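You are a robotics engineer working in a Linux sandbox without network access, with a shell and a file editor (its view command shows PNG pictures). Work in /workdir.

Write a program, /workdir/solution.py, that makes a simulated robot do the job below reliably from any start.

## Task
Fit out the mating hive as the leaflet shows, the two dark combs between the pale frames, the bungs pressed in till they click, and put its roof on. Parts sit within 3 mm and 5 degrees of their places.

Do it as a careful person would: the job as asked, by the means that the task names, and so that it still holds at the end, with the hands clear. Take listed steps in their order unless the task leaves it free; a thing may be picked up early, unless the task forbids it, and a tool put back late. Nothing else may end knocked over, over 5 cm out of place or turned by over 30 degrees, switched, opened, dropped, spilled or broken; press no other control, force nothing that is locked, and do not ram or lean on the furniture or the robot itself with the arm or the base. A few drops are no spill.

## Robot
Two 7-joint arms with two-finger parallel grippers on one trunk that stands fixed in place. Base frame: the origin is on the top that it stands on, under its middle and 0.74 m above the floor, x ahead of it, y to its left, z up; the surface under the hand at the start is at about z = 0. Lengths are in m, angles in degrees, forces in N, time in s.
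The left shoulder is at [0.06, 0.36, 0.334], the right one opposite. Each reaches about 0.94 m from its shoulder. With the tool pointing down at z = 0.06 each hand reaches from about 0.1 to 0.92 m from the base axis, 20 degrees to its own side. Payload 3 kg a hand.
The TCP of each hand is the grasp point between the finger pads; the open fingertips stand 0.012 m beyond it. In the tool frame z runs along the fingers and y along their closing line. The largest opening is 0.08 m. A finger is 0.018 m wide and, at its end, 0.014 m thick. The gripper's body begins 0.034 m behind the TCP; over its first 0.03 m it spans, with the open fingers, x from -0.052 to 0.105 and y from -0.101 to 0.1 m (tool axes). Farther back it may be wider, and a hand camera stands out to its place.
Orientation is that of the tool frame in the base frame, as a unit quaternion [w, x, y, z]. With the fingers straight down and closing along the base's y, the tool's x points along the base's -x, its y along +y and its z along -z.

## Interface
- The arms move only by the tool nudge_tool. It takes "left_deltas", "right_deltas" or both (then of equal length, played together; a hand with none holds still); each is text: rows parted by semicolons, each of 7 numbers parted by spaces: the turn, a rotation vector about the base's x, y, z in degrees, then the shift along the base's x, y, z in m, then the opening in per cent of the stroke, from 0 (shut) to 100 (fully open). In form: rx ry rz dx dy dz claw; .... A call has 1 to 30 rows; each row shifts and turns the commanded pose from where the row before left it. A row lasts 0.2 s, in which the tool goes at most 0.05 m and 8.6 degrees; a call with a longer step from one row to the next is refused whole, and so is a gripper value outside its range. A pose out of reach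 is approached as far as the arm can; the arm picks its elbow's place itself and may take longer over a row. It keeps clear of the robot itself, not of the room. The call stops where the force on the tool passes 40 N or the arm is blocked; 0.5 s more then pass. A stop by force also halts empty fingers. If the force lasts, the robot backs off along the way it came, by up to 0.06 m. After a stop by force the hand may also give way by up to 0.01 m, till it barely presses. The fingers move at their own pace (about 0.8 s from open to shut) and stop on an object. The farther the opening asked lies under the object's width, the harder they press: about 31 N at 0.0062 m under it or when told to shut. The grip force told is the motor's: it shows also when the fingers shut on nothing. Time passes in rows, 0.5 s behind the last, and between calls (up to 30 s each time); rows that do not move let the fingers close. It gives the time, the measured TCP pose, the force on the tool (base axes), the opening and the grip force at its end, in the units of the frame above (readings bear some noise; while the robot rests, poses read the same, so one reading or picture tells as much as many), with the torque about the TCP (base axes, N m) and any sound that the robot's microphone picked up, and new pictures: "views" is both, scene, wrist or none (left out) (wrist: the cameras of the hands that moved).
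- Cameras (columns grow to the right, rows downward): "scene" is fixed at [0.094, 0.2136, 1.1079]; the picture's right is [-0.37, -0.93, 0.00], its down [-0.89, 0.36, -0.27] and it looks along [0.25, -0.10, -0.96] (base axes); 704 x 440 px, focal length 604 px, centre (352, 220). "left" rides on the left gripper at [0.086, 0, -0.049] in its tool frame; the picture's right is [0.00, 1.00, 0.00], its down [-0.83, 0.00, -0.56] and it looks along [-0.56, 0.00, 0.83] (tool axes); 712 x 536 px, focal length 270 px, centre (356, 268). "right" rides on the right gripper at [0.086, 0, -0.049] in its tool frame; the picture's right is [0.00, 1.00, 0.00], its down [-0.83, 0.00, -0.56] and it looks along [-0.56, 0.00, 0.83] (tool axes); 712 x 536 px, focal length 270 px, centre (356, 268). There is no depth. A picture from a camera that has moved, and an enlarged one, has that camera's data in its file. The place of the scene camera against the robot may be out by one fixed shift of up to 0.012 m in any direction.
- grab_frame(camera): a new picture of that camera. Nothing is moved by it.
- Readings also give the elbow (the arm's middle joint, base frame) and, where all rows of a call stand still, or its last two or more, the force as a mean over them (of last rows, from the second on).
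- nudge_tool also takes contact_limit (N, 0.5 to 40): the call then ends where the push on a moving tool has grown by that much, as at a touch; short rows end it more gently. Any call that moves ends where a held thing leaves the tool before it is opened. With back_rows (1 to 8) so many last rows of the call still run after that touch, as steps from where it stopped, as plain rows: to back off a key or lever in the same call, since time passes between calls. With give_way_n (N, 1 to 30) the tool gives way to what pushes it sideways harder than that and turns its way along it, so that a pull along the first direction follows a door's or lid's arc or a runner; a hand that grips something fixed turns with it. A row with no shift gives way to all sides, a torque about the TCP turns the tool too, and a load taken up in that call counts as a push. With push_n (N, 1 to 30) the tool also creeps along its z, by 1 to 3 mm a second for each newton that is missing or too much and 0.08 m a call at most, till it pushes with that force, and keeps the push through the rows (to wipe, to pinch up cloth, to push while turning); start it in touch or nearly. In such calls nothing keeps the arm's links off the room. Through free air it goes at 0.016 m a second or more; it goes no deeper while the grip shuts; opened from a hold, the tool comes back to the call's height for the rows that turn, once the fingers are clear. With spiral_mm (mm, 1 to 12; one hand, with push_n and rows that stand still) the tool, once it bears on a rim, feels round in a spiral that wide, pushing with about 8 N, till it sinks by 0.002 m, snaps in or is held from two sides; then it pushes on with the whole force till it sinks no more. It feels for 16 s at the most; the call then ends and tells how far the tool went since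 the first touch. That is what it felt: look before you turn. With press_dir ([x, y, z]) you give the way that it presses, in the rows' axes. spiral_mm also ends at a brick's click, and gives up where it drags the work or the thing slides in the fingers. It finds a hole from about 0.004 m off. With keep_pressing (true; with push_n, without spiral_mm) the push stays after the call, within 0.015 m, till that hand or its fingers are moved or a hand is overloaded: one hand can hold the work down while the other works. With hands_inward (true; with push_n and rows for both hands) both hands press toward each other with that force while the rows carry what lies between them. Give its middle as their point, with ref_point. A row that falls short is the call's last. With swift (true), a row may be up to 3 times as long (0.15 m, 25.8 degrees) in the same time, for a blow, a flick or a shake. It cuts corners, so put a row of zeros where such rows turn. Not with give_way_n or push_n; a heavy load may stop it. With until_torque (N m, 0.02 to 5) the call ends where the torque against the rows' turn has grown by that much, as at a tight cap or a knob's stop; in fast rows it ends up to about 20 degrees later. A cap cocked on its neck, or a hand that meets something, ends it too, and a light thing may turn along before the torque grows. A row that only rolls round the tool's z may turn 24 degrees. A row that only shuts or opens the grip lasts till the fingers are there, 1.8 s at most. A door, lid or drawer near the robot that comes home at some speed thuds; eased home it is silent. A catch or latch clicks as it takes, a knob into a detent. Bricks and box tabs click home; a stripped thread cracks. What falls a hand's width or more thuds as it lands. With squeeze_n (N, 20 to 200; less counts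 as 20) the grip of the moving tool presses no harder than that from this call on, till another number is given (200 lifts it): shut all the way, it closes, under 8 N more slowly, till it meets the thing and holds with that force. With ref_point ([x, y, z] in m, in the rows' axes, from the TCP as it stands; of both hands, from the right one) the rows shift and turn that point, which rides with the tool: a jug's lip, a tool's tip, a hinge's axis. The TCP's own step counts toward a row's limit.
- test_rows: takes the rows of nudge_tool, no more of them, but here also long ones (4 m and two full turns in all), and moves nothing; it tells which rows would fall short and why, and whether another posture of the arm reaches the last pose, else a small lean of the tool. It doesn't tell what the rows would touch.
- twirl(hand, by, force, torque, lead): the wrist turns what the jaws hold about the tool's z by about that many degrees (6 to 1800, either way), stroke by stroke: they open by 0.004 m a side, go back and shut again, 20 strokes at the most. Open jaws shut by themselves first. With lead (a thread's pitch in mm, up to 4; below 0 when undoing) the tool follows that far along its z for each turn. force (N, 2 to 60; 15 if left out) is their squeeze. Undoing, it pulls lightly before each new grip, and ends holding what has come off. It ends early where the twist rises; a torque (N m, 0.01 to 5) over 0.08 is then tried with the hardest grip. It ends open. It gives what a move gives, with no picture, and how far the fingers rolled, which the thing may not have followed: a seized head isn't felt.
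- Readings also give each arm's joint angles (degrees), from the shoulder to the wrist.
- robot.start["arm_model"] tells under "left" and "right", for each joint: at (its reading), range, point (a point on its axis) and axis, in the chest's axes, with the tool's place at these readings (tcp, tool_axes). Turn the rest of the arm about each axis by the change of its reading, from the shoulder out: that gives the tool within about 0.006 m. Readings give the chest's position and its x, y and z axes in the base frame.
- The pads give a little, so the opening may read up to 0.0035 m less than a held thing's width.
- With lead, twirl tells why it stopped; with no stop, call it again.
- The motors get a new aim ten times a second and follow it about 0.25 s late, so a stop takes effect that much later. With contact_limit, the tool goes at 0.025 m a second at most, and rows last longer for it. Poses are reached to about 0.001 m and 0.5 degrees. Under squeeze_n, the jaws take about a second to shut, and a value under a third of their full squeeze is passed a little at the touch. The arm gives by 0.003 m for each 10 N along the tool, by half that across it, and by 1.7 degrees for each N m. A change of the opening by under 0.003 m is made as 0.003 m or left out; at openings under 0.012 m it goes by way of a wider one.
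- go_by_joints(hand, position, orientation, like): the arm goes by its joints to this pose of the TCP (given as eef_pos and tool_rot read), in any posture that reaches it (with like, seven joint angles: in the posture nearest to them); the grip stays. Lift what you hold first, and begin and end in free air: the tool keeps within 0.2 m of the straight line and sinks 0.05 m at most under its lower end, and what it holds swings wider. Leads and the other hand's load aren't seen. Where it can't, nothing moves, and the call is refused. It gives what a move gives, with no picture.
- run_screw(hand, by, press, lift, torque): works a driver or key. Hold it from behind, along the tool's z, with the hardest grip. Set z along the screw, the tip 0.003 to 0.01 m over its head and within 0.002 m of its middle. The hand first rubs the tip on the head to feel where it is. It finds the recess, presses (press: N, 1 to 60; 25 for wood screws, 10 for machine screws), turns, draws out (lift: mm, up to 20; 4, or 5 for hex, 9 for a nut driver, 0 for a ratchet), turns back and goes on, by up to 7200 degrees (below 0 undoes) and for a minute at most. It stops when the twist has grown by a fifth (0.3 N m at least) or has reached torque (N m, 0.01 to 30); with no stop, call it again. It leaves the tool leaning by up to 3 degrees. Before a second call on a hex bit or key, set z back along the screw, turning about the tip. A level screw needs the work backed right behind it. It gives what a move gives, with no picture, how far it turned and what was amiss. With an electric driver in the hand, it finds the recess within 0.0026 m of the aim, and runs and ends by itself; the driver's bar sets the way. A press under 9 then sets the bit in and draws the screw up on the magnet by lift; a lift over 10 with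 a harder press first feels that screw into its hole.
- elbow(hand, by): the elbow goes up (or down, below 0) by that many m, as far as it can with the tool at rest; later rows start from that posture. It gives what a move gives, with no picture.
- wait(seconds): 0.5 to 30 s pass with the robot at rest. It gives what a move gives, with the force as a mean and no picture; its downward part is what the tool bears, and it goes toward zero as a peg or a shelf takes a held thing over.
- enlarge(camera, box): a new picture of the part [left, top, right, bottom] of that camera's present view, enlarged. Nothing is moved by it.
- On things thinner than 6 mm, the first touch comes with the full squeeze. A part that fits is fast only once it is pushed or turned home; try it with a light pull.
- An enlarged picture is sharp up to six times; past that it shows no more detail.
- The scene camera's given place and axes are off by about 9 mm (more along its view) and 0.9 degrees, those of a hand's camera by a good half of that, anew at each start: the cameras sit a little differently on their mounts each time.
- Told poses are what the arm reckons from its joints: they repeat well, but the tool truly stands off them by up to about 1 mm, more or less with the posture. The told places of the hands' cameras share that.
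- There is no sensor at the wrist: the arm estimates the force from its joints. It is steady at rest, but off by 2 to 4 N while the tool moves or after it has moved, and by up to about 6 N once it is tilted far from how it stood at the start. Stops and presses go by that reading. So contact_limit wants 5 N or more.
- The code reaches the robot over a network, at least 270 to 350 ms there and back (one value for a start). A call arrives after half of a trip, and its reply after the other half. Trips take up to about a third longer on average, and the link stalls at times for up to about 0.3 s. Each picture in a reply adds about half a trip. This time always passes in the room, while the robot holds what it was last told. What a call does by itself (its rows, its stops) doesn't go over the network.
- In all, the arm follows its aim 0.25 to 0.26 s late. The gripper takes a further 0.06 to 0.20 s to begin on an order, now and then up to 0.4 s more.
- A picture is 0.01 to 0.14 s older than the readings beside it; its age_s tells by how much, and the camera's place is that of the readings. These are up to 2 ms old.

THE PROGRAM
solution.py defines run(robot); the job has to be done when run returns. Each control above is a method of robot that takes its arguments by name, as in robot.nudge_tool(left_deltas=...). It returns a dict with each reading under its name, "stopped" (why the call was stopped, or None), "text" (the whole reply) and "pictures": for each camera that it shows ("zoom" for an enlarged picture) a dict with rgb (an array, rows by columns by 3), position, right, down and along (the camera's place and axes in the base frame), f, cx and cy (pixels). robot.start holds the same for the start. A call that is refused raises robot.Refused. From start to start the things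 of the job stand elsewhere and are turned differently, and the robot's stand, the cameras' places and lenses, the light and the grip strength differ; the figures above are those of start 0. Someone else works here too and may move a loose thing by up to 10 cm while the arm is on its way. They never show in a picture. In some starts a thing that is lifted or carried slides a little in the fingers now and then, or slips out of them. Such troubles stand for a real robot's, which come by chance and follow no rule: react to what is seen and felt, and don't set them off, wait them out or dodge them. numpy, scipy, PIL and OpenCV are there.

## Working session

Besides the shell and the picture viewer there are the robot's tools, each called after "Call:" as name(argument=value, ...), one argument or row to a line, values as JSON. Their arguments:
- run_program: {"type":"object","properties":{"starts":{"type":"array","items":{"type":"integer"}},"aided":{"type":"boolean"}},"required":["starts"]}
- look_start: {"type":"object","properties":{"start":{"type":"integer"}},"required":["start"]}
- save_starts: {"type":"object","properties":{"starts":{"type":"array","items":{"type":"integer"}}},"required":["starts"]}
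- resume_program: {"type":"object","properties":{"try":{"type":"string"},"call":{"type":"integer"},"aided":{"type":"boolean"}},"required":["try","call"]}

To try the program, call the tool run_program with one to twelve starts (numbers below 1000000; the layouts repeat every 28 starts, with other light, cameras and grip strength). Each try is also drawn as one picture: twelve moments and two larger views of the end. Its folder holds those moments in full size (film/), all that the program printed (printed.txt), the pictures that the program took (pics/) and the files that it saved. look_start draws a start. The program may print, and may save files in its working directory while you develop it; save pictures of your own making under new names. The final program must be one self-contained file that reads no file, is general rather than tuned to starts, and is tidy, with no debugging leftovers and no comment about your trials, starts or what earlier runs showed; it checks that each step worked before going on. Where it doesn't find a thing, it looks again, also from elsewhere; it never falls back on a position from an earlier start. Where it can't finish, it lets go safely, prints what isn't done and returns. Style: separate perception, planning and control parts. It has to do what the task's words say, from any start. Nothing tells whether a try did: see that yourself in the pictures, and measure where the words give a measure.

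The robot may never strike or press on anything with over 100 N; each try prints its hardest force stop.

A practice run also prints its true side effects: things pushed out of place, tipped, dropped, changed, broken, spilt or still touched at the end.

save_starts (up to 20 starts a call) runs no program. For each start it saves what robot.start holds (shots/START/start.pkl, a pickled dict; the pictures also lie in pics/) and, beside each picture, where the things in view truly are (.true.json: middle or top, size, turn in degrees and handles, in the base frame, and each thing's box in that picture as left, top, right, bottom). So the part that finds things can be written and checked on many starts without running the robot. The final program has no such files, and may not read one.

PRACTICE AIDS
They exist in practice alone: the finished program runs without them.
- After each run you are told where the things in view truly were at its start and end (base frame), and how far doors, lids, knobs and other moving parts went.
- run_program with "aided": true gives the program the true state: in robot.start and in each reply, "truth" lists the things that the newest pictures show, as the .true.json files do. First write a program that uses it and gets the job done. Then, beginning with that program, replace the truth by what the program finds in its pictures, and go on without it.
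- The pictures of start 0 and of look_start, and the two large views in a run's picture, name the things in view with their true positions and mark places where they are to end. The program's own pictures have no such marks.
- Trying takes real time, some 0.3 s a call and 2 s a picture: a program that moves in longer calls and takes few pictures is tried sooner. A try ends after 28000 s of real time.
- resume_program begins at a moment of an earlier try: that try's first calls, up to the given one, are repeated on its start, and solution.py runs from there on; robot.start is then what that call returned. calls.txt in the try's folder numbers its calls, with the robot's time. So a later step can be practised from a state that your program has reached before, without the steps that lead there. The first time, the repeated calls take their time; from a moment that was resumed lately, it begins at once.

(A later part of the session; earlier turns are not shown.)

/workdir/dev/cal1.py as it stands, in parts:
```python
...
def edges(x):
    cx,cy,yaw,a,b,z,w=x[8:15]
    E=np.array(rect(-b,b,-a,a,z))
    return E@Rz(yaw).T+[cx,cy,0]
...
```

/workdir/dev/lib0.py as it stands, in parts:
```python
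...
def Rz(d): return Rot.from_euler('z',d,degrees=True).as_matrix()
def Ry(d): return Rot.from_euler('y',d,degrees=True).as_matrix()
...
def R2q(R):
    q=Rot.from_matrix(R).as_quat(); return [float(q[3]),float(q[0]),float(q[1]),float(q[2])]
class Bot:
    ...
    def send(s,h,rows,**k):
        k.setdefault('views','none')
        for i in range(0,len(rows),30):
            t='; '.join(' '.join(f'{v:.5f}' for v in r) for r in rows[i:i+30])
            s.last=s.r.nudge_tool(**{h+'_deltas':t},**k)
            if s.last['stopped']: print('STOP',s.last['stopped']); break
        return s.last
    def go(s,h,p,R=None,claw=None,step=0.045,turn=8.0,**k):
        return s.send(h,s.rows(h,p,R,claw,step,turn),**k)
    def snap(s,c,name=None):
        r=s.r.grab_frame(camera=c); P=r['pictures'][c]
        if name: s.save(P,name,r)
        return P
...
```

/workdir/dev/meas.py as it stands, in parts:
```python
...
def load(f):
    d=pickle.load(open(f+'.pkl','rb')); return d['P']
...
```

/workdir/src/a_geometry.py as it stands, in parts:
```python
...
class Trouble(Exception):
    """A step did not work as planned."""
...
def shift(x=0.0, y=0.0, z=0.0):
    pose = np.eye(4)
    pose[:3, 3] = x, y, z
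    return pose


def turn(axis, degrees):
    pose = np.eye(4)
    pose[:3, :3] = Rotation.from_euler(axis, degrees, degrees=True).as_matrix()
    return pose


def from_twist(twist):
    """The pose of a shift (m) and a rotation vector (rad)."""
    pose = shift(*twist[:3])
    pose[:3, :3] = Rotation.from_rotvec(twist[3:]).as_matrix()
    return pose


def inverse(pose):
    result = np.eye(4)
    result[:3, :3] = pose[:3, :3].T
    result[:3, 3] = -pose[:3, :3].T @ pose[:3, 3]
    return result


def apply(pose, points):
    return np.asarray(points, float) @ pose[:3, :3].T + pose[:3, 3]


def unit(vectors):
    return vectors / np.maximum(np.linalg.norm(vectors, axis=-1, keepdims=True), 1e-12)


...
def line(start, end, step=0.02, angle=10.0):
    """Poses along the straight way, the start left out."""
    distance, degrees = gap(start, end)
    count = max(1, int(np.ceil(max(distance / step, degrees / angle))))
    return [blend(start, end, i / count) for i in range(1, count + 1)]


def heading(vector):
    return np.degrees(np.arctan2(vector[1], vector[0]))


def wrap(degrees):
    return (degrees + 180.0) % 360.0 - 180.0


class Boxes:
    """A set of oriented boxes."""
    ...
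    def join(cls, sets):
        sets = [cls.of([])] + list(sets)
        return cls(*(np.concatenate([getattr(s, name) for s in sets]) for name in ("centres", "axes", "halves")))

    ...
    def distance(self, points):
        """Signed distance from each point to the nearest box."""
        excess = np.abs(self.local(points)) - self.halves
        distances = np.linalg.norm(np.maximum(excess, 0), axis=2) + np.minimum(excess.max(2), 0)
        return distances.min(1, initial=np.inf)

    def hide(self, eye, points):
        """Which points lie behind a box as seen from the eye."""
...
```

View /workdir/dev/a.jpg

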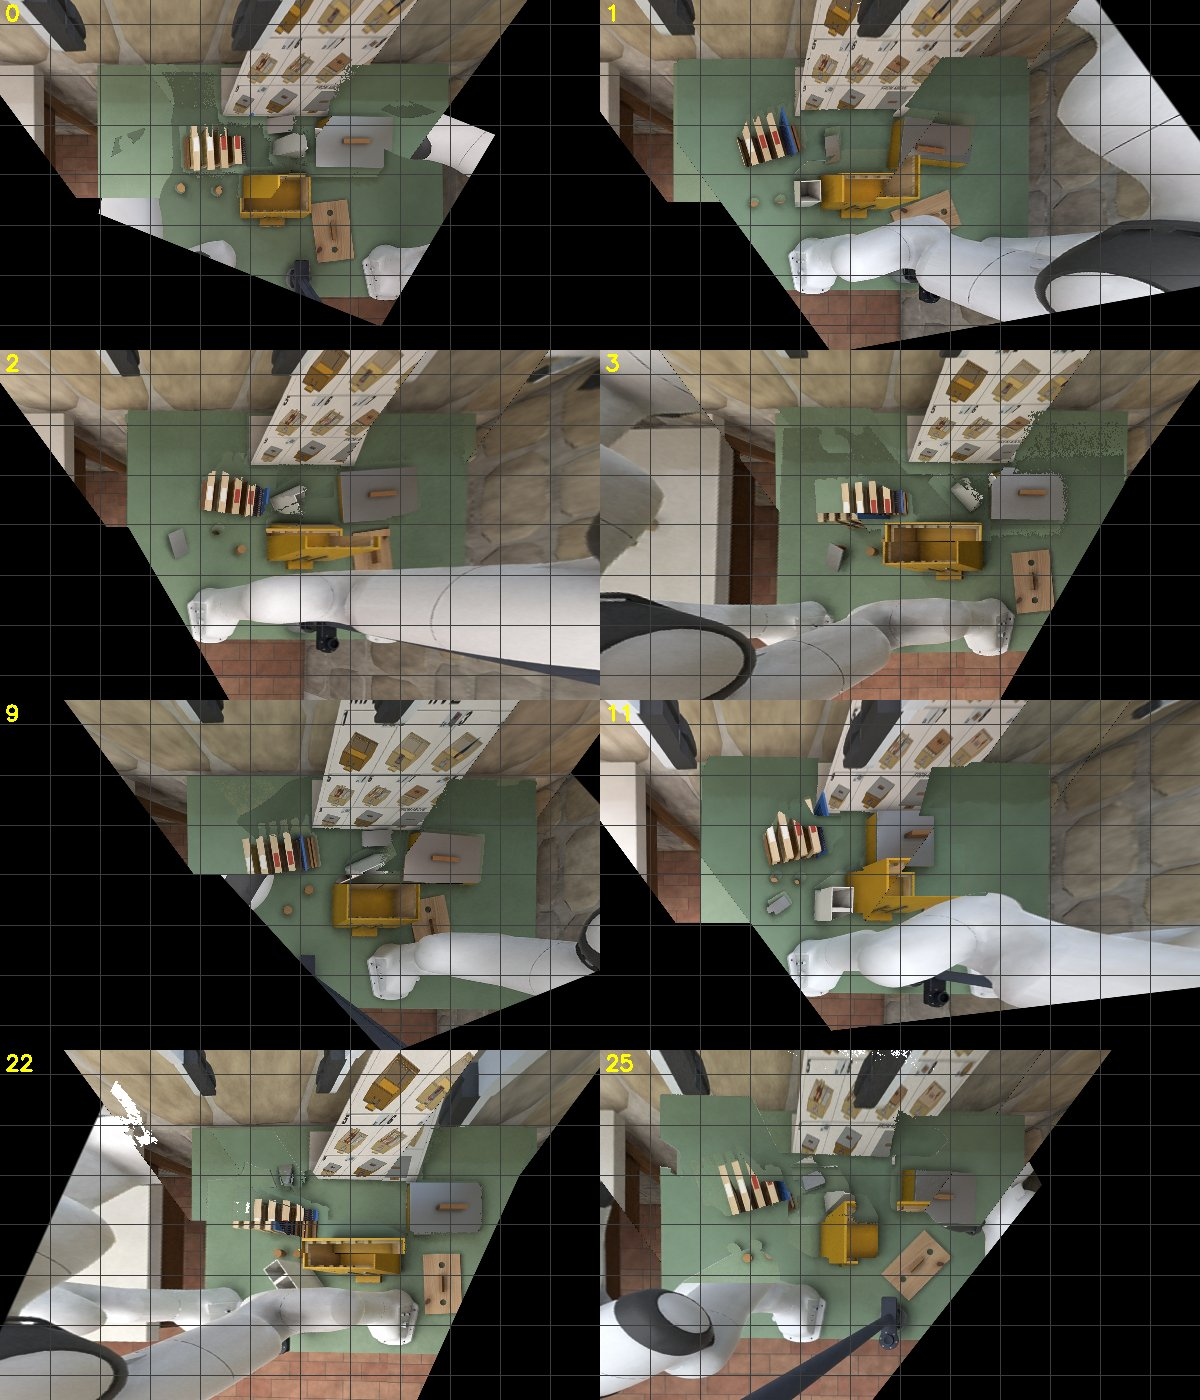

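```bash
cd /workdir
cat > src/b_things.py <<'E'
# =====================================================================================
# The things of the job
# =====================================================================================
# Every shape is drawn in mm as it stands in the finished hive: origin under its middle,
# x toward the hive's back, y along the hive, z up.

def both_sides(material, *span, axis):
    mirrored = list(span)
    mirrored[2 * axis:2 * axis + 2] = -span[2 * axis + 1], -span[2 * axis]
    return [(material, *span), (material, *mirrored)]


def walls(material, x, y, thickness, bottom, top):
    return (both_sides(material, x - thickness, x, -y, y, bottom, top, axis=0)
            + both_sides(material, thickness - x, x - thickness, y - thickness, y, bottom, top, axis=1))


def spread(low, high, step):
    count = max(1, int(round((high - low) / step)))
    return low + (np.arange(count) + 0.5) * (high - low) / count


class Shape:
    """Boxes with materials, and the points on their edges and faces that a camera can check."""

    def __init__(self, blocks, labels=(), step=5):
        self.boxes = self.screens = Boxes.of([block[1:] for block in blocks])
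        self.step = step * MM
        self.edges, self.faces = [], []
        for index, block in enumerate(blocks):
            self._add_block(block[0], self.boxes.centres[index], self.boxes.halves[index])
        for material, *span in labels:
            self._add_label(material, Boxes.of([span]))
        corners = self.boxes.corners()
        self.low, self.high = corners.min(0), corners.max(0)
        self.middle = (self.low + self.high) / 2

    def _free(self, points):
        return self.boxes.distance(points) > 0

    def _add_block(self, material, centre, half):
        axes = np.eye(3)
        for k in range(3):
            i, j = (k + 1) % 3, (k + 2) % 3
            for a, b in itertools.product((-1, 1), repeat=2):
                one, two = a * axes[i], b * axes[j]
                points = centre + (one + two) * half + np.outer(spread(-half[k], half[k], self.step), axes[k])
                convex = np.all([self._free(points + 1e-4 * d) for d in (one + two, one - two, two - one)], axis=0)
                self.edges += [(p, axes[k], one, two, material, True) for p in points[convex]]
            grid = np.array([u * axes[i] + v * axes[j] for u in spread(-half[i], half[i], 2 * self.step)
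                             for v in spread(-half[j], half[j], 2 * self.step)])
            for normal in (axes[k], -axes[k]):
                points = centre + normal * half + grid
                self.faces += [(p, normal, material) for p in points[self._free(points + 1e-4 * normal)]]

    def _add_label(self, material, label):
        centre, half, axes = label.centres[0], label.halves[0], np.eye(3)
        self.faces = [(p, n, material if label.distance(p[None])[0] < 1e-4 else m) for p, n, m in self.faces]
        for k in (0, 1):
            for side in (axes[1 - k], -axes[1 - k]):
                for along in spread(-half[k], half[k], self.step):
                    rim = unit(axes[2] + 0.01 * side)
                    self.edges.append((centre + side * half + along * axes[k], axes[k], axes[2], rim, material, True))

    def add_ring(self, material, y, z, radius, up=1, outward=1):
        """The round edge of a disc (outward 1) or of a hole (outward -1)."""
        for angle in spread(0, 2 * np.pi, 0.2):
            radial = np.array([np.cos(angle), np.sin(angle), 0])
            self.edges.append((np.array([0, y, z]) * MM + radial * radius * MM, np.cross([0, 0, 1], radial),
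                               np.array([0, 0, up]), outward * radial, material, True))

    def add_cylinder(self, material, radius, bottom, top):
        self.add_ring(material, 0, bottom, radius, up=-1)
        self.add_ring(material, 0, top, radius - 0.5)
        angles = np.linspace(0, 2 * np.pi, 25)
        radials = np.stack([np.cos(angles), np.sin(angles), 0 * angles], axis=1)
        up = np.array([0.0, 0.0, 1.0])
        for one, two in zip(radials, radials[1:]):
            radial = unit(one + two)
            for z in spread(bottom, top, 2.5):
                self.edges.append(((radial * radius + up * z) * MM, up, one, two, material, False))
            self.faces += [((radial * radius + up * (bottom + top) / 2) * MM, radial, material),
                           ((radial * radius * 0.7 + up * top) * MM, up, material),
                           ((radial * radius * 0.7 + up * bottom) * MM, -up, material)]

    def finish(self):
        self.edges = [np.array(column) for column in zip(*self.edges)]
        self.faces = [np.array(column) for column in zip(*self.faces)]
        return self


HIVE_RIM = 137
GROOVE = -42
NOTCHES = (-16, 21, 58, 95)
HOLES = (-75, 75)


def hive_shape():
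    blocks = walls("yellow", 82, 127, 6, 0, HIVE_RIM) + [("yellow", -76, 76, -121, 121, 0, 12)]
    blocks += both_sides("pale", -68, 68, 113, 121, 12, 125, axis=1)
    blocks += both_sides("pale", 68, 76, -121, GROOVE - 3.5, 12, 125, axis=0)
    blocks += both_sides("pale", 68, 76, GROOVE + 3.5, 121, 12, 115, axis=0)
    starts = [GROOVE + 3.5] + [y + 11 for y in NOTCHES]
    for start, end in zip(starts, [y - 11 for y in NOTCHES] + [121]):
        blocks += both_sides("pale", 68, 76, start, end, 115, 125, axis=0)
    blocks += [("yellow", -117, -82, -50, 50, 6, 12)]
    blocks += both_sides("metal", -87, -82, 30.5, 38, 12, 70.5, axis=1)
    blocks += both_sides("metal", -90, -87, 23, 38, 12, 70.5, axis=1)
    return Shape(blocks, step=6).finish()


def frame_shape(label, wax):
    blocks = [("pale", -75, 75, -10, 10, 90, 100), ("pale", -55, 55, -7, 7, 0, 7), (wax, -55, 55, -3, 3, 7, 90)]
    blocks += both_sides("pale", 55, 61.5, -7, 7, 0, 90, axis=0)
    return Shape(blocks, [(label, -20, 20, -7, 7, 100, 100)], step=4).finish()


def crown_shape():
    shape = Shape([("pine", -75, 75, -120, 120, 0, 6), ("cork", -7, 7, -35, 35, 6, 26)], step=6)
    for y in HOLES:
        shape.add_ring("pine", y, 6, 12.5, outward=-1)
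        shape.faces = [face for face in shape.faces if np.hypot(face[0][0], face[0][1] - y * MM) > 14 * MM]
    return shape.finish()


def bung_shape():
    shape = Shape([("cork", -17, 17, -17, 17, 7, 23), ("cork", -12, 12, -12, 12, 0, 7)])
    shape.edges, shape.faces = [], []
    shape.screens = Boxes.of([(-11, 11, -11, 11, 8, 22)])
    shape.add_cylinder("cork", 17, 7, 23)
    return shape.finish()


def roof_shape():
    blocks = [("metal", -91, 91, -136, 136, 42, 44), ("cork", -8, 8, -45, 45, 44, 64)]
    return Shape(blocks + walls("yellow", 90, 135, 6, 0, 42), step=7).finish()


def rack_shape():
    blocks = [("brown", -60, 60, -125, 125, 0, 8)]
    for y, half in ((-100, 3.5), (-60, 4), (-20, 8), (20, 8), (60, 8), (100, 8)):
        blocks += [("brown", -60, 60, y + side * half, y + side * (half + 7), 8, 28) for side in (-1, 1)]
    return Shape(blocks, step=10).finish()


def leaflet_shape():
    """A card that leans back from its foot line."""
    return Shape([("paper", 0, 3, -210, 210, 0, 315)], step=12).finish()


def feeder_shape():
    blocks = walls("white", 66.5, 31.5, 3, 0, 105)
    blocks += [("white", -63.5, 63.5, -28.5, 28.5, 0, 3), ("white", -6, 6, -28.5, 28.5, 85, 105)]
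    return Shape(blocks, step=4).finish()


HIVE = hive_shape()
GATE = Shape([("metal", -2, 2, -30, 30, 0, 100), ("red", -22, -2, -9, 9, 80, 100)], step=3).finish()
EXCLUDER = Shape([("blue", -75, 75, -3, 3, 0, 112)], step=4).finish()
FEEDER = feeder_shape()
COMB = frame_shape("red", "brown")
FOUNDATION = frame_shape("white", "yellow")
CROWN = crown_shape()
BUNG = bung_shape()
ROOF = roof_shape()
RACK = rack_shape()
LEAFLET = leaflet_shape()


def hand_boxes(opening):
    """Fingers, body, camera and wrist in the tool frame."""
    inner = opening / MM / 2
    fingers = (both_sides("", -9, 9, inner, inner + 14, -5, 12, axis=1)
               + both_sides("", -10, 10, inner + 6, inner + 20, -14, -5, axis=1)
               + both_sides("", -11, 11, inner + 6, inner + 27, -34, -14, axis=1))
    body = [(-23, 23, -103, 103, -60, -34), (-33, 33, -105, 105, -125, -60), (-54, 0, -20, 20, -85, -40),
            (72, 114, -16, 16, -80, -36), (30, 90, -8, 8, -100, -60), (-47, 47, -47, 47, -200, -100)]
    return Boxes.of([finger[1:] for finger in fingers] + body)


E
cat > src/c_vision.py <<'E'
# =====================================================================================
# Perception
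# =====================================================================================

# Mean and spread of each material's colour: log red / green, log blue / green and log
# brightness, all taken against the table's colour.
COLOURS = {
    "table": ((0.0, 0.0, -0.05), (0.05, 0.05, 0.45)),
    "yellow": ((0.55, -1.15, 0.0), (0.12, 0.45, 0.45)),
    "pale": ((0.37, -0.03, 0.4), (0.06, 0.1, 0.4)),
    "pine": ((0.5, -0.06, 0.2), (0.06, 0.07, 0.25)),
    "cork": ((0.6, -0.2, 0.0), (0.08, 0.1, 0.35)),
    "brown": ((0.68, -0.2, -0.5), (0.1, 0.15, 0.45)),
    "red": ((1.3, 0.15, -0.2), (0.25, 0.15, 0.45)),
    "blue": ((-0.45, 0.7, -0.4), (0.3, 0.15, 0.45)),
    "white": ((0.24, 0.2, 0.35), (0.05, 0.06, 0.5)),
    "metal": ((0.23, 0.25, 0.1), (0.06, 0.08, 0.4)),
    "paper": ((0.3, 0.17, 0.35), (0.05, 0.07, 0.3)),
}
OVERLAY_WIDTH = 712


def sample(image, pixels):
    """Bilinear values at pixel places of any array shape."""
    flat = pixels.reshape(-1, 2).astype(np.float32)
    rows = np.resize(flat, (len(flat) // 1024 + 1, 1024, 2))
    values = cv2.remap(image, rows, None, cv2.INTER_LINEAR, borderMode=cv2.BORDER_REPLICATE)
    return values.reshape((-1,) + image.shape[2:])[:len(flat)].reshape(pixels.shape[:-1] + image.shape[2:])


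def log_colours(rgb):
    logs = np.log(rgb + 4.0)
    return np.stack([logs[..., 0] - logs[..., 1], logs[..., 2] - logs[..., 1], np.log(rgb.mean(-1) + 4.0)], axis=-1)


class Camera:
    """What is learnt about one hand's camera: its offset on the mount and its colour cast."""

    def __init__(self):
        self.offset = np.zeros(6)
        self.table_colour = None


class View:
    """One picture with its camera's place."""

    def __init__(self, picture, camera, screens):
        self.camera, self.screens = camera, screens
        self.image = cv2.GaussianBlur(picture["rgb"].astype(np.float32), (0, 0), 0.7)
        self.size = np.array(self.image.shape[1::-1])
        self.focal = picture["f"]
        self.centre = np.array([picture["cx"], picture["cy"]]) - 0.5
        self.told = shift(*picture["position"])
        axes = np.stack([picture["right"], picture["down"], picture["along"]], axis=1)
        self.told[:3, :3] = Rotation.from_matrix(axes).as_matrix()
        self.colours = log_colours(self.image)
        self.colours -= self._table_colour()
        self.maps = {}

    def _table_colour(self):
        colours = self.colours[::4, ::4].reshape(-1, 3)
        green = colours[(colours[:, 0] < -0.07) & (colours[:, 1] < -0.03) & (colours[:, 1] > -0.5)]
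        if len(green) > 0.08 * len(colours) or self.camera.table_colour is None:
            self.camera.table_colour = np.median(green if len(green) else colours, axis=0)
        return self.camera.table_colour

    @property
    def pose(self):
        return self.told @ from_twist(self.camera.offset)

    def project(self, points, pose=None):
        local = apply(inverse(self.pose if pose is None else pose), points)
        return local[..., :2] / np.maximum(local[..., 2:], 1e-3) * self.focal + self.centre

    def within(self, pixels, margin=3):
        return ((pixels > margin) & (pixels < self.size - 1 - margin)).all(-1)

    def likeness(self, material):
        """A map from 0 to 1 of how well each pixel suits a material."""
        if material not in self.maps:
            mean, deviation = np.array(COLOURS[material], np.float32)
            squares = (((self.colours - mean) / deviation) ** 2).sum(-1)
            self.maps[material] = (1 / (1 + (squares / 7) ** 3)).astype(np.float32)
        return self.maps[material]

    def suits(self, pixels, materials):
        """The likeness at pixels; the first axis runs along the materials."""
        result = np.zeros(pixels.shape[:-1], np.float32)
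        for material in set(materials):
            result[materials == material] = sample(self.likeness(material), pixels[materials == material])
        return result


@dataclass
class Traces:
    """A model's visible edge points in one view, and the picture's edge strength across each."""
    view: View
    points: np.ndarray
    pixels: np.ndarray
    normals: np.ndarray
    slopes: np.ndarray
    strength: np.ndarray
    gradient: np.ndarray
    reach: int

    STEP = 0.5

    def peaks(self, expected, window):
        """For each point the offset of the best edge near the expected offset, and its strength."""
        offsets = np.arange(-self.reach, self.reach + 1) * self.STEP
        g = self.gradient
        summit = np.zeros(g.shape, bool)
        summit[:, 1:-1] = (g[:, 1:-1] > g[:, :-2]) & (g[:, 1:-1] >= g[:, 2:])
        merit = summit * self.strength * np.exp(-0.5 * ((offsets - expected[:, None]) / window) ** 2)
        rows, best = np.arange(len(g)), np.clip(merit.argmax(1), 1, g.shape[1] - 2)
        before, here, after = g[rows, best - 1], g[rows, best], g[rows, best + 1]
        refined = np.clip(0.5 * (before - after) / np.minimum(before - 2 * here + after, -1e-6), -1, 1)
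        return offsets[best] + refined * self.STEP, (summit * self.strength)[rows, best]


def trace(view, shape, pose, screens, reach):
    """Read the picture across the shape's visible edges, reach m to either side."""
    points, tangents, one, two, materials, creases = shape.edges
    rotation, eye = pose[:3, :3], view.pose[:3, 3]
    world, one, two = apply(pose, points), one @ rotation.T, two @ rotation.T
    sight = unit(eye - world)
    facing = np.stack([(one * sight).sum(1), (two * sight).sum(1)], axis=1)
    outline = (facing > 0).sum(1) == 1
    keep = np.where(creases, facing.max(1) > 0.03, outline) & view.within(view.project(world))
    keep &= np.abs((tangents @ rotation.T * sight).sum(1)) < 0.985
    blockers = Boxes.join([shape.screens.at(pose), view.screens, screens])
    keep[keep] = ~blockers.hide(eye, (world + (one + two) * 0.3 * MM + sight * 1.5 * MM)[keep])
    if keep.sum() < 6:
        return None
    world, outward = world[keep], (one + two)[keep]
    pixels = view.project(world)
    along = unit(view.project(world + tangents[keep] @ rotation.T * 1e-4) - pixels)
    normals = along[:, ::-1] * [-1, 1]
    flat = np.abs((one * two).sum(1))[keep] > 0.999
    outward = np.where(flat[:, None], unit(two - one)[keep], outward)
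    normals *= np.sign(((view.project(world + outward * 1e-4) - pixels) * normals).sum(1, keepdims=True) + 1e-12)
    slopes = np.stack([((view.project(world + 1e-4 * d) - pixels) * normals).sum(1) / 1e-4 for d in np.eye(3)], axis=1)
    count = int(np.clip(reach * np.median(np.linalg.norm(slopes, axis=1)), 4, 70) / Traces.STEP)
    across = pixels[:, None] + np.arange(-count - 2, count + 3)[:, None] * Traces.STEP * normals[:, None]
    profile = np.mean([sample(view.image, across + side * along[:, None]) for side in (-2.0, 0.0, 2.0)], axis=0)
    gradient = np.linalg.norm(profile[:, 4:] - profile[:, :-4], axis=2)
    inside = view.suits(across[:, 2:-2] - 2.0 * normals[:, None], materials[keep])
    strength = gradient ** 2 / (gradient ** 2 + 14.0 ** 2) * (0.5 + 0.5 * inside) * view.within(across[:, 2:-2], 1)
    return Traces(view, points[keep], pixels, normals, slopes, strength, gradient, count)


@dataclass
class Fit:
    pose: np.ndarray
    support: float = 0.0
    count: int = 0
    matches: list = field(default_factory=list)


def search_twist(traces, jacobians, sigma):
    """The twist within about two sigma that lays the model's edges on the strongest picture edges."""
    random = np.random.default_rng(0)
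    best, width = np.zeros(6), 1.0
    for _ in range(5):
        trials = best + width * sigma * random.standard_normal((500, 6))
        trials[0] = best
        scores = -0.01 * ((trials / sigma) ** 2).sum(1) * sum(len(j) for j in jacobians) / 6
        for t, jacobian in zip(traces, jacobians):
            blur = max(0.5, 0.15 * width * np.median(np.linalg.norm(jacobian * sigma, axis=1)) / t.STEP)
            strength = cv2.GaussianBlur(t.strength, (2 * int(3 * blur) + 1, 1), blur)
            index = np.clip(np.rint(trials @ jacobian.T / t.STEP).astype(int) + t.reach, 0, 2 * t.reach)
            scores += strength[np.arange(len(strength)), index].sum(1)
        best, width = trials[scores.argmax()], width * 0.5
    return best


def fit_edges(shape, pose, views, screens, frame, sigma, search=True):
    """Refine a pose. It may shift along and turn about the axes of frame by sigma (mm and degrees)."""
    sigma = np.maximum(np.r_[np.array(sigma[:3]) * MM, np.radians(sigma[3:])], 1e-6)
    radius = np.linalg.norm(apply(pose, shape.boxes.corners()) - frame[:3, 3], axis=1).max()
    reach = 2.5 * (sigma[:3].max() + 0.6 * radius * sigma[3:].max())
    total, result = np.zeros(6), Fit(pose)
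    for stage in range(0 if search else 1, 3):
        moved = frame @ from_twist(total) @ inverse(frame) @ pose
        traces = [t for t in (trace(v, shape, moved, screens, 3 * MM if stage else reach) for v in views) if t]
        if not traces:
            return Fit(moved)
        levers = [apply(moved, t.points) - apply(frame, total[:3]) for t in traces]
        jacobians = [np.hstack([t.slopes @ frame[:3, :3], np.cross(lever, t.slopes) @ frame[:3, :3]])
                     for t, lever in zip(traces, levers)]
        twist = np.zeros(6) if stage else search_twist(traces, jacobians, sigma)
        jacobian = np.vstack(jacobians)
        for window in (2.5, 1.5, 1.0):
            peaks = [t.peaks(j @ twist, window) for t, j in zip(traces, jacobians)]
            offsets, strength = (np.concatenate(column) for column in zip(*peaks))
            for _ in range(3):
                weight = strength / (1 + ((offsets - jacobian @ twist) / (0.6 * window)) ** 2) ** 2 / 2.0
                information = jacobian.T @ (jacobian * weight[:, None]) + np.diag(sigma ** -2.0)
                twist = np.linalg.solve(information, jacobian.T @ (weight * offsets) - total / sigma ** 2)
        total = total + twist
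        found = (np.abs(offsets - jacobian @ twist) < 1.3) * np.minimum(strength / 0.35, 1)
        matches = [(t.view, t.points, t.pixels + offset[:, None] * t.normals, t.normals, power)
                   for t, (offset, power) in zip(traces, peaks)]
        result = Fit(frame @ from_twist(total) @ inverse(frame) @ pose, found.mean(), len(found), matches)
    return result


def upright_frame(shape, pose):
    return shift(*apply(pose, shape.middle))


def calibrate(camera, views, hive_pose):
    """Find a camera's offset on its mount, and the hive's pose, from several views of the hive."""
    nothing = Boxes.of([])
    scales = np.r_[[5 * MM] * 3, [0.01] * 3, 0.05, 0.05, 0.7 * MM, 0.1, np.tile([0.5 * MM] * 3 + [0.0015] * 3, len(views))]
    for sigma in ((6, 6, 4, 0.6, 0.6, 1.0), (1.5, 1.5, 1.5, 0.3, 0.3, 0.3)):
        frame = upright_frame(HIVE, hive_pose)
        fits = [fit_edges(HIVE, hive_pose, [view], nothing, frame, sigma) for view in views]
        if sum(fit.support > 0.45 for fit in fits) < 3:
            raise Trouble("the hive's edges are not clear enough to align the camera")

        def unpack(values):
            values = values * scales
            pose = shift(*hive_pose[:2, 3]) @ from_twist(np.r_[values[6:9], 0, 0, values[9]])
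            return values[:6], pose @ turn("z", heading(hive_pose[:, 0])), values[10:].reshape(-1, 6)

        def residuals(values):
            offset, pose, arm_errors = unpack(values)
            rows = [values]
            for fit, arm_error in zip(fits, arm_errors):
                for view, points, pixels, normals, strength in fit.matches if fit.support > 0.45 else ():
                    inliers = np.abs(((view.project(apply(fit.pose, points)) - pixels) * normals).sum(1)) < 1.0
                    seen = view.project(apply(pose, points), view.told @ from_twist(arm_error) @ from_twist(offset))
                    rows.append(((seen - pixels) * normals).sum(1) * inliers * np.sqrt(strength))
            return np.concatenate(rows)

        camera.offset, hive_pose, _ = unpack(least_squares(residuals, np.zeros(len(scales)), method="lm").x)
    return hive_pose


E
cat > dev/build.sh <<'E'
#!/bin/sh
cd /workdir; cat src/*.py > dev/sol.py
E
chmod +x dev/build.sh; dev/build.sh
cat > dev/dv.py <<'E'
import pickle,time,json,glob,os
from sol import *
np.set_printoptions(precision=4,suppress=True,linewidth=200)
def toolpose(r,h):
    q=r[h+'_tool_rot']; T=shift(*r[h+'_eef_pos']); T[:3,:3]=Rotation.from_quat([q[1],q[2],q[3],q[0]]).as_matrix(); return T
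def oldview(f,h,cam):
    d=pickle.load(open(f+'.pkl','rb')); r=d['last']
    return View(d['P'],cam,hand_boxes(r[h+'_grip_width']).at(toolpose(r,h)))
def overlay(view,items,sc=1.5,screens=None):
    im=cv2.resize(view.image.clip(0,255).astype(np.uint8),None,fx=sc,fy=sc,interpolation=cv2.INTER_CUBIC)[...,::-1].copy()
    for shape,pose in items:
        t=trace(view,shape,pose,screens or Boxes.of([]),0.003)
        if t is None: continue
        o,s=t.peaks(np.zeros(len(t.pixels)),1.0)
        for p,oo,ss in zip(t.pixels,o,s):
            u=((p+.5)*sc-.5)*16
            cv2.circle(im,(int(u[0]),int(u[1])),18,(0,255,0) if abs(oo)<1.3 and ss>.2 else (255,0,255),-1,cv2.LINE_AA,4)
    return im
def grid(ims,cols,out,w=None):
    h=max(i.shape[0] for i in ims); ww=max(i.shape[1] for i in ims)
    ims=[np.pad(i,((0,h-i.shape[0]),(0,ww-i.shape[1]),(0,0))) for i in ims]
    while len(ims)%cols: ims.append(ims[0]*0)
    M=np.vstack([np.hstack(ims[i:i+cols]) for i in range(0,len(ims),cols)])
    if w: M=cv2.resize(M,None,fx=w/M.shape[1],fy=w/M.shape[1],interpolation=cv2.INTER_AREA)
    cv2.imwrite(out,M,[cv2.IMWRITE_JPEG_QUALITY,88])
def show(T):
    return f"{(T[:3,3]*1000).round(1)} {Rotation.from_matrix(T[:3,:3]).as_euler('xyz',degrees=True).round(2)}"
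E
cat > dev/t1.py <<'E'
from dv import *
cam=Camera(); R='../runs/005_start2/'
V=[oldview(R+f'hive{i}','left',cam) for i in range(6)]
V+=[oldview(R+'rail0f','left',cam)]
t=time.time(); H=calibrate(cam,V,shift(0.327,0.003,0)); print(time.time()-t,cam.offset,show(H))
Z=[oldview(R+n,'left',cam) for n in ('hive0z','hive1z','hive4z','rail0','rail2')]
ims=[]
for v in Z:
    t=time.time(); f=fit_edges(HIVE,H,[v],Boxes.of([]),upright_frame(HIVE,H),(1.5,1.5,1,.2,.2,.4)); print(round(time.time()-t,2),show(f.pose),f.support,f.count)
    ims.append(overlay(v,[(HIVE,f.pose)],1.1))
G=[oldview(R+f'gate{i}','left',cam) for i in (0,2,3,4)]
g=shift(.307,.498,.004)@turn('z',24)@turn('y',-76)@shift(0.01,0,-.05)
f=fit_edges(GATE,g,G,Boxes.of([]),upright_frame(GATE,g),(3,3,3,2,2,3)); print(show(f.pose),f.support)
ims+=[overlay(v,[(GATE,f.pose)],1.1) for v in G[1:]]
grid([ims[i] for i in (0,2,3,4,5,6)],2,'a.jpg')
E
cd dev; python3 t1.py
```

```text
1.32566237449646 [ 0.003  -0.0004  0.0001  0.0052 -0.0009  0.003 ] [325.1  -0.4   0.2] [ 0.    0.   -0.01]
0.06 [325.   -0.1   0.2] [-0.03 -0.04  0.01] 0.935029 492
0.06 [325.3  -0.3   0.3] [-0.01 -0.04 -0.01] 0.9358125 486
0.09 [325.2  -0.9   0.1] [-0.04 -0.03 -0.01] 0.9266873 613
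0.04 [325.3  -0.5  -0.1] [-0.    0.01  0.01] 0.7892187 134
0.04 [325.2  -0.6   0. ] [-0.01 -0.02 -0.03] 0.7124695 104
[353.4 522.3   1.2] [  8.88 -76.17  18.73] 0.1199459
```

```bash
cd /workdir/dev; sed -i "s/turn('z',24)@turn('y',-76)/turn('z',204)@turn('y',-76)/" t1.py; sed -i "s/grid(\[ims\[i\] for i in (0,2,3,4,5,6)\],2,'a.jpg')/grid([ims[i] for i in (0,3,5,6)],2,'a.jpg')/" t1.py; python3 t1.py | tail -1
```

```text
[261.1 477.2   2.1] [   0.12  -75.62 -156.1 ] 0.845261
```

View /workdir/dev/a.jpg

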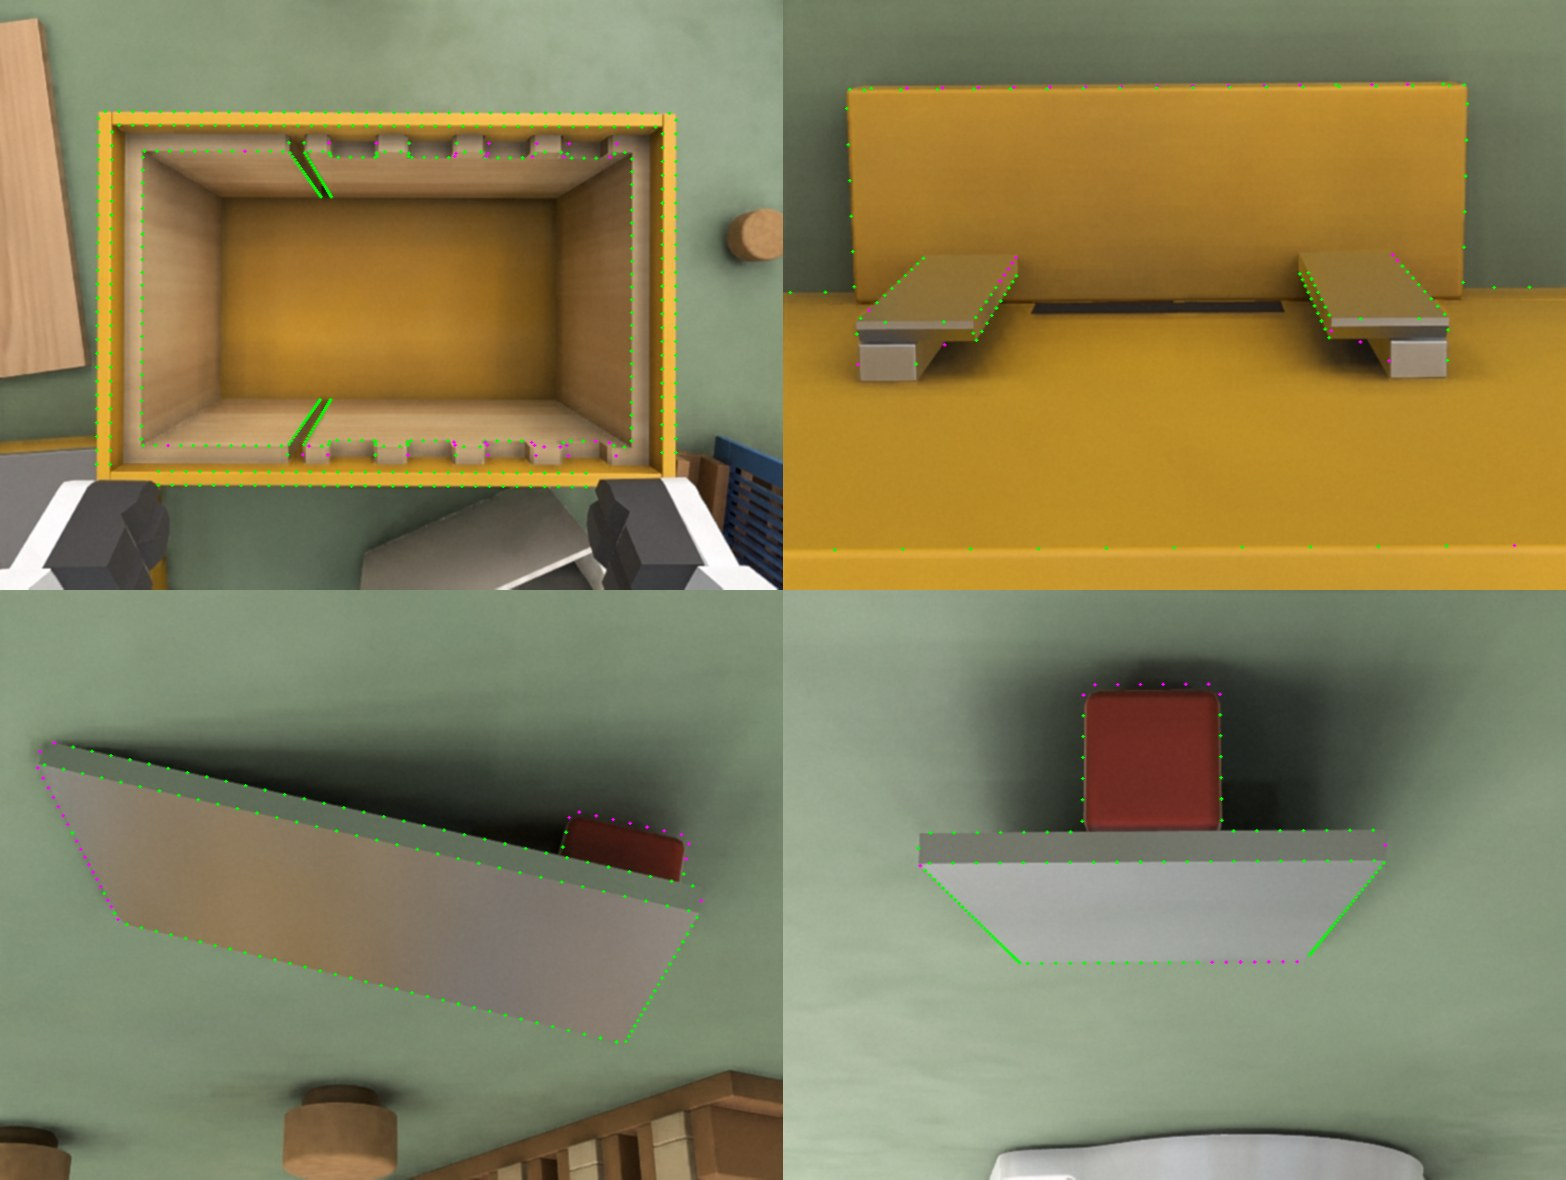

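```bash
cd /workdir; sed -i 's/("red", -22, -2, -9, 9, 80, 100)/("red", -21.7, -2, -9, 9, 78.5, 98.5)/' src/b_things.py; cat > src/e_arm.py <<'E'
# =====================================================================================
# Planning
# =====================================================================================

def about(axis, angles):
    """Rotation matrices about y or z for an array of angles in rad."""
    cos, sin, matrices = np.cos(angles), np.sin(angles), np.zeros(np.shape(angles) + (3, 3))
    i, j, k = (2, 0, 1) if axis == "y" else (0, 1, 2)
    matrices[..., i, i], matrices[..., j, j], matrices[..., k, k] = cos, cos, 1
    matrices[..., j, i], matrices[..., i, j] = sin, -sin
    return matrices


class Arm:
    """The kinematics of one arm. Joint angles are given as the robot reads them."""

    UPPER = np.array([0.0825, 0, 0.316])
    FORE = np.array([-0.0825, 0, 0.384])
    WRIST = np.array([-0.088, 0, 0.207])
    RADII = np.array([0.085, 0.065, 0.06, 0.062, 0.062, 0.062, 0.06, 0.06, 0.062, 0.062, 0.058, 0.058, 0.055,
                      0.06, 0.052, 0.052])
    TRUNK = slice(0, 8)
    LIMB = slice(6, None)
    ROLLS = np.radians(np.arange(-207.0, 118.0, 2.0))

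    def __init__(self, model, chest):
        self.shoulder = np.array(model["point"][0]) + chest
        self.limits = np.array(model["range"])
        mirror = np.sign(model["axis"][0][2])
        self.signs = np.array([mirror, 1, mirror, 1, mirror, 1, mirror])

    def links(self, joints):
        """The orientations of the seven links, for one posture or many."""
        angles = np.radians(np.asarray(joints) * self.signs)
        return list(itertools.accumulate((about(axis, angles[..., i]) for i, axis in enumerate("zyzyzyz")), np.matmul))

    def tool(self, joints):
        links = self.links(joints)
        pose = shift(*(self.shoulder + links[2] @ self.UPPER + links[3] @ self.FORE + links[5] @ self.WRIST))
        pose[:3, :3] = links[6]
        return pose

    def spheres(self, joints):
        """Centres of the spheres (of RADII) that cover the arm from its foot to its wrist."""
        links, shoulder = self.links(joints), self.shoulder
        elbow = shoulder + links[2] @ self.UPPER
        wrist = elbow + links[3] @ self.FORE
        return np.array([shoulder - [0, 0, 0.3], shoulder - [0, 0, 0.2], shoulder - [0, 0, 0.11],
                         shoulder + 0.07 * links[1][:, 1], shoulder - 0.07 * links[1][:, 1],
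                         shoulder + 0.1 * links[1][:, 2], shoulder + 0.19 * links[1][:, 2],
                         shoulder + 0.27 * links[1][:, 2], elbow + 0.055 * links[3][:, 1],
                         elbow - 0.055 * links[3][:, 1], wrist - 0.28 * links[3][:, 2], wrist - 0.19 * links[3][:, 2],
                         wrist - 0.1 * links[3][:, 2] + 0.06 * self.signs[0] * links[4][:, 1], wrist,
                         wrist + 0.07 * self.signs[0] * links[4][:, 1], wrist + links[5] @ [-0.088, 0, -0.03]])

    def postures(self, tool):
        """All postures within the joints' ranges that put the tool at a pose."""
        roll = np.tile(self.ROLLS * self.signs[6], 2)
        hand = tool[:3, :3] @ about("z", -roll)
        back = np.einsum("nji,nj->ni", hand, self.shoulder - tool[:3, 3]) + self.WRIST
        upper, fore = np.linalg.norm(self.UPPER), np.linalg.norm(self.FORE)
        straight = np.arctan2(self.UPPER[0], self.UPPER[2]) - np.arctan2(self.FORE[0], self.FORE[2])
        with np.errstate(invalid="ignore", divide="ignore"):
            bend = straight + np.arccos(((back ** 2).sum(1) - upper ** 2 - fore ** 2) / (2 * upper * fore))
            seen = -(about("y", -bend) @ self.UPPER + self.FORE)
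            twist = np.arcsin(-back[:, 1] / seen[:, 0])
        twist[len(self.ROLLS):] = np.pi - twist[len(self.ROLLS):]
        nod = np.arctan2(seen[:, 0] * np.cos(twist), seen[:, 2]) - np.arctan2(back[:, 0], back[:, 2])
        top = hand @ about("y", -nod) @ about("z", -twist) @ about("y", -bend)
        lean = np.arccos(np.clip(top[:, 2, 2], -1, 1))
        solutions = [np.stack([np.arctan2(s * top[:, 1, 2], s * top[:, 0, 2]), s * lean,
                               np.arctan2(s * top[:, 2, 1], -s * top[:, 2, 0]), bend, twist, nod, roll], axis=1)
                     for s in (1, -1)]
        joints = np.degrees(np.vstack(solutions)) * self.signs
        middle = self.limits.mean(1)
        joints = middle + wrap(joints - middle)
        return joints[((joints > self.limits[:, 0]) & (joints < self.limits[:, 1])).all(1)]

    def strain(self, joints):
        """How awkward postures are: near a joint's end, the elbow swung or low, the wrist straight."""
        room = np.minimum(joints - self.limits[:, 0], self.limits[:, 1] - joints)
        room[..., 3] = np.minimum(2.5 * room[..., 3], 1.5 * (joints[..., 3] - 35))
        links = self.links(joints)
        elbow_height = (links[2] @ self.UPPER)[..., 2]
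        return (12 * np.exp(-room / 8).sum(-1) + 2 * links[3][..., 2, 1] ** 2 + (joints[..., 2] / 120) ** 2
                + (joints[..., 4] / 120) ** 2 + 30 * np.maximum(0.15 - elbow_height, 0))

    def posture(self, tool, near=None):
        """The easiest posture for a pose and its strain; with near, one that follows on from that posture."""
        joints = self.postures(tool)
        if near is not None:
            joints = joints[np.abs(joints - near)[:, 3:].max(1, initial=0) < 45]
        if not len(joints):
            return None, np.inf
        strain = self.strain(joints)
        return joints[strain.argmin()], strain.min()


E
dev/build.sh; cat > dev/t2.py <<'E'
from dv import *
d=pickle.load(open('../shots/0/start.pkl','rb'))
A={h:Arm(d['arm_model'][h],np.array(d['chest position'])) for h in HANDS}
DOWN=turn('y',180)
for h in HANDS:
    q=d[h+'_joint angles']; print(show(A[h].tool(q)),d[h+'_eef_pos'],A[h].spheres(q)[8:10].mean(0),d[h+'_elbow'])
    t=time.time(); r=A[h].posture(toolpose(d,h)); print(r,q,time.time()-t, show(A[h].tool(r[0])))
print(show(A['left'].tool([-20.2, -38.3, 47.7, 173.8, 59.1, 23.9, -33.6])),'0.394 0.301 0.208')
for p,yaw in [((.275,-.25,.143),90),((.275,-.25,.27),90),((.156,-.551,.018),3),((.156,-.551,.12),3),((.156,-.551,.27),3)]:
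    for tilt in (0,15,30,-15,-30):
        q,s=A['right'].posture(shift(*p)@turn('z',yaw)@turn('y',tilt)@DOWN); print(p,tilt,None if q is None else q.round(),round(s,1))
for p in [(.325,.295,.12),(.325,.295,.27),(.262,.611,.02),(.11,.121,.1),(.27,.493,.02),(.273,.316,.1)]:
    q,s=A['left'].posture(shift(*p)@DOWN); print(p,None if q is None else q.round(),round(s,1))
E
cd dev; python3 t2.py; cd ..
cat dev/sol.py > solution.py; sed -n '/^import/,$p' dev/lib0.py >> solution.py; cat >> solution.py <<'E'
def T(p,R):
    M=np.eye(4); M[:3,:3]=R; M[:3,3]=p; return M
def st(b,h,tag,p=None,R=None):
    p1,R1=b.pose(h); r=b.last
    e='' if p is None else f"err {((p1-p)*1000).round(1)} {Rot.from_matrix(R1@R.T).as_rotvec(degrees=True).round(2)}"
    print(tag,r['t'],p1,e,r[h+'_force'],r[h+'_grip_width'],r[h+'_grasp_force'],r[h+'_joint angles'],r['stopped'],round(time.time()%1000))
def gate(b):
    r=b.r.grab_frame(camera='scene'); print([ (t['centre'],t['yaw'],t['tilt']) for t in r['truth'] if 'gate' in t['name']] if isinstance(r['truth'],list) else r['truth'])
def run(robot):
    b=Bot(robot); h='left'
    A={k:Arm(robot.start['arm_model'][k],np.array(robot.start['chest position'])) for k in HANDS}
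    def jump(p,R):
        q,s=A[h].posture(T(p,R)); b.last=robot.go_by_joints(hand=h,position=list(map(float,p)),orientation=R2q(R),like=q.tolist()); st(b,h,f'jump {q.round()}',np.array(p),R)
    st(b,h,'start')
    jump([0.325,0.2,0.27],DOWN); print(b.last['text'])
    R=Rz(24)@DOWN; p=np.array([0.307,0.498,0.10])
    jump(p,R)
    for i in range(3):
        b.send(h,[np.r_[0,0,0,0,0,0,100]]); st(b,h,'zero',p,R)
    for i in range(4):
        b.go(h,p,R); st(b,h,'corr',p,R)
    for i in range(4):
        b.send(h,[np.r_[0,0,0,0.0003,0,0,100]]); st(b,h,'+.3x',p,R)
    for i in range(3):
        b.send(h,[np.r_[0,0,0,0,0,-0.01,100]]); st(b,h,'-10z',p,R)
    # drag with two fingertips along the gate's width
    b.go(h,[0.307,0.498,0.05],R,claw=35); b.go(h,[0.307,0.498,0.02],R,contact_limit=6); st(b,h,'touch'); print(b.last['text'])
    b.send(h,[np.r_[0,0,0,0.005,0,0,35]]*6,push_n=8); st(b,h,'drag'); gate(b)
    b.send(h,[np.r_[0,0,-5,0,0,0,35]]*6,push_n=8); st(b,h,'turn'); gate(b)
    b.send(h,[np.r_[0,0,5,-0.005,0,0,35]]*6,push_n=8); st(b,h,'back'); gate(b)
    b.go(h,[0.307,0.498,0.06],R,claw=100)
    r=b.r.grab_frame(camera='left'); g=[t for t in r['truth'] if 'gate' in t['name']][0]; print(g)
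    R=Rz(g['yaw']-90)@DOWN; c=np.array(g['centre'])
    b.go(h,[c[0],c[1],0.06],R);b.go(h,[c[0],c[1],0.016],R,contact_limit=8); st(b,h,'down')
    b.send(h,[np.r_[0,0,0,0,0,0,0]]); b.claw[h]=0; st(b,h,'grip'); print(b.last['text'])
    b.go(h,[c[0],c[1],0.2],R); st(b,h,'lift'); b.snap(h,'held')
    b.go(h,[0.4,0.45,0.3],Rz(-90)@Ry(-45)@DOWN); st(b,h,'tilt'); b.snap(h,'held2'); b.snap('scene','scene')
E
```

```text
[472.6 507.8 360.6] [ 179.97   -0.02 -179.99] [0.4724, 0.508, 0.3603] [0.0294 0.3515 0.6591] [0.0289, 0.3522, 0.659]
Traceback (most recent call last):
  File "/workdir/dev/t2.py", line 7, in <module>
    t=time.time(); r=A[h].posture(toolpose(d,h)); print(r,q,time.time()-t, show(A[h].tool(r[0])))
                     ~~~~~~~~~~~~^^^^^^^^^^^^^^^
  File "/workdir/dev/sol.py", line 663, in posture
    joints = self.postures(tool)
  File "/workdir/dev/sol.py", line 633, in postures
    back = np.einsum("nji,nj->ni", hand, self.shoulder - tool[:3, 3]) + self.WRIST
           ~~~~~~~~~^^^^^^^^^^^^^^^^^^^^^^^^^^^^^^^^^^^^^^^^^^^^^^^^^
    return c_einsum(*operands, **kwargs)
ValueError: einstein sum subscripts string contains too many subscripts for operand 1
```

Call:
run_program(
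  starts=[2],
  aided=true,
)

```text
start 2: the program crashed; ended at 0 s after 0 calls; force stops 0; side effects: none; picture: runs/007_start2/film.png
truly, at the start (base frame, m): foundation frame middle [0.51, 0.376, 0.058], turned -96.0 degrees; comb frame middle [0.501, 0.297, 0.058], turned -96.0 degrees; comb frame middle [0.497, 0.257, 0.058], turned -96.0 degrees; foundation frame middle [0.506, 0.337, 0.058], turned -96.0 degrees; queen excluder middle [0.492, 0.217, 0.064], turned -96.0 degrees; entrance gate middle [0.307, 0.498, 0.004], turned 114.0 degrees; syrup feeder middle [0.503, 0.057, 0.053], turned 24.0 degrees; crown board middle [0.264, -0.298, 0.013], turned -172.0 degrees; hive roof middle [0.518, -0.289, 0.032], turned -86.0 degrees; cork bung middle [0.282, 0.248, 0.012], turned -65.0 degrees; cork bung middle [0.363, 0.339, 0.012], turned -121.0 degrees; leaflet middle [0.734, 0.0, 0.133], turned -90.0 degrees; frame rack middle [0.499, 0.277, 0.014], turned -96.0 degrees; mating hive middle [0.308, 0.0, 0.069], turned -90.0 degrees
truly, at the end (base frame, m): foundation frame middle [0.51, 0.376, 0.058], turned -96.0 degrees; comb frame middle [0.501, 0.297, 0.058], turned -96.0 degrees; comb frame middle [0.497, 0.257, 0.058], turned -96.0 degrees; foundation frame middle [0.506, 0.337, 0.058], turned -96.0 degrees; queen excluder middle [0.492, 0.217, 0.064], turned -96.0 degrees; entrance gate middle [0.307, 0.498, 0.004], turned 114.0 degrees; syrup feeder middle [0.503, 0.057, 0.053], turned 24.0 degrees; crown board middle [0.264, -0.298, 0.013], turned -172.0 degrees; hive roof middle [0.518, -0.289, 0.032], turned -86.0 degrees; cork bung middle [0.282, 0.248, 0.012], turned -65.0 degrees; cork bung middle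 [0.363, 0.339, 0.012], turned -121.0 degrees; leaflet middle [0.734, 0.0, 0.133], turned -90.0 degrees; frame rack middle [0.499, 0.277, 0.014], turned -96.0 degrees; mating hive middle [0.308, 0.0, 0.069], turned -90.0 degrees
start 0.0 [0.552  0.3988 0.347 ]  [0.0, 0.0, 0.0] 0.0801 0.0 [-4.7, -9.9, 0.2, 127.5, 0.0, 62.3, -4.6] None 471
Traceback (most recent call last):
  File "solution.py", line 751, in run
    jump([0.325,0.2,0.27],DOWN); print(b.last['text'])
    ~~~~^^^^^^^^^^^^^^^^^^^^^^^
  File "solution.py", line 749, in jump
    q,s=A[h].posture(T(p,R)); b.last=robot.go_by_joints(hand=h,position=list(map(float,p)),orientation=R2q(R),like=q.tolist()); st(b,h,f'jump {q.round()}',np.array(p),R)
        ~~~~~~~~~~~~^^^^^^^^
  File "solution.py", line 663, in posture
    joints = self.postures(tool)
  File "solution.py", line 633, in postures
    back = np.einsum("nji,nj->ni", hand, self.shoulder - tool[:3, 3]) + self.WRIST
           ~~~~~~~~~^^^^^^^^^^^^^^^^^^^^^^^^^^^^^^^^^^^^^^^^^^^^^^^^^
ValueError: einstein sum subscripts string contains too many subscripts for operand 1
```

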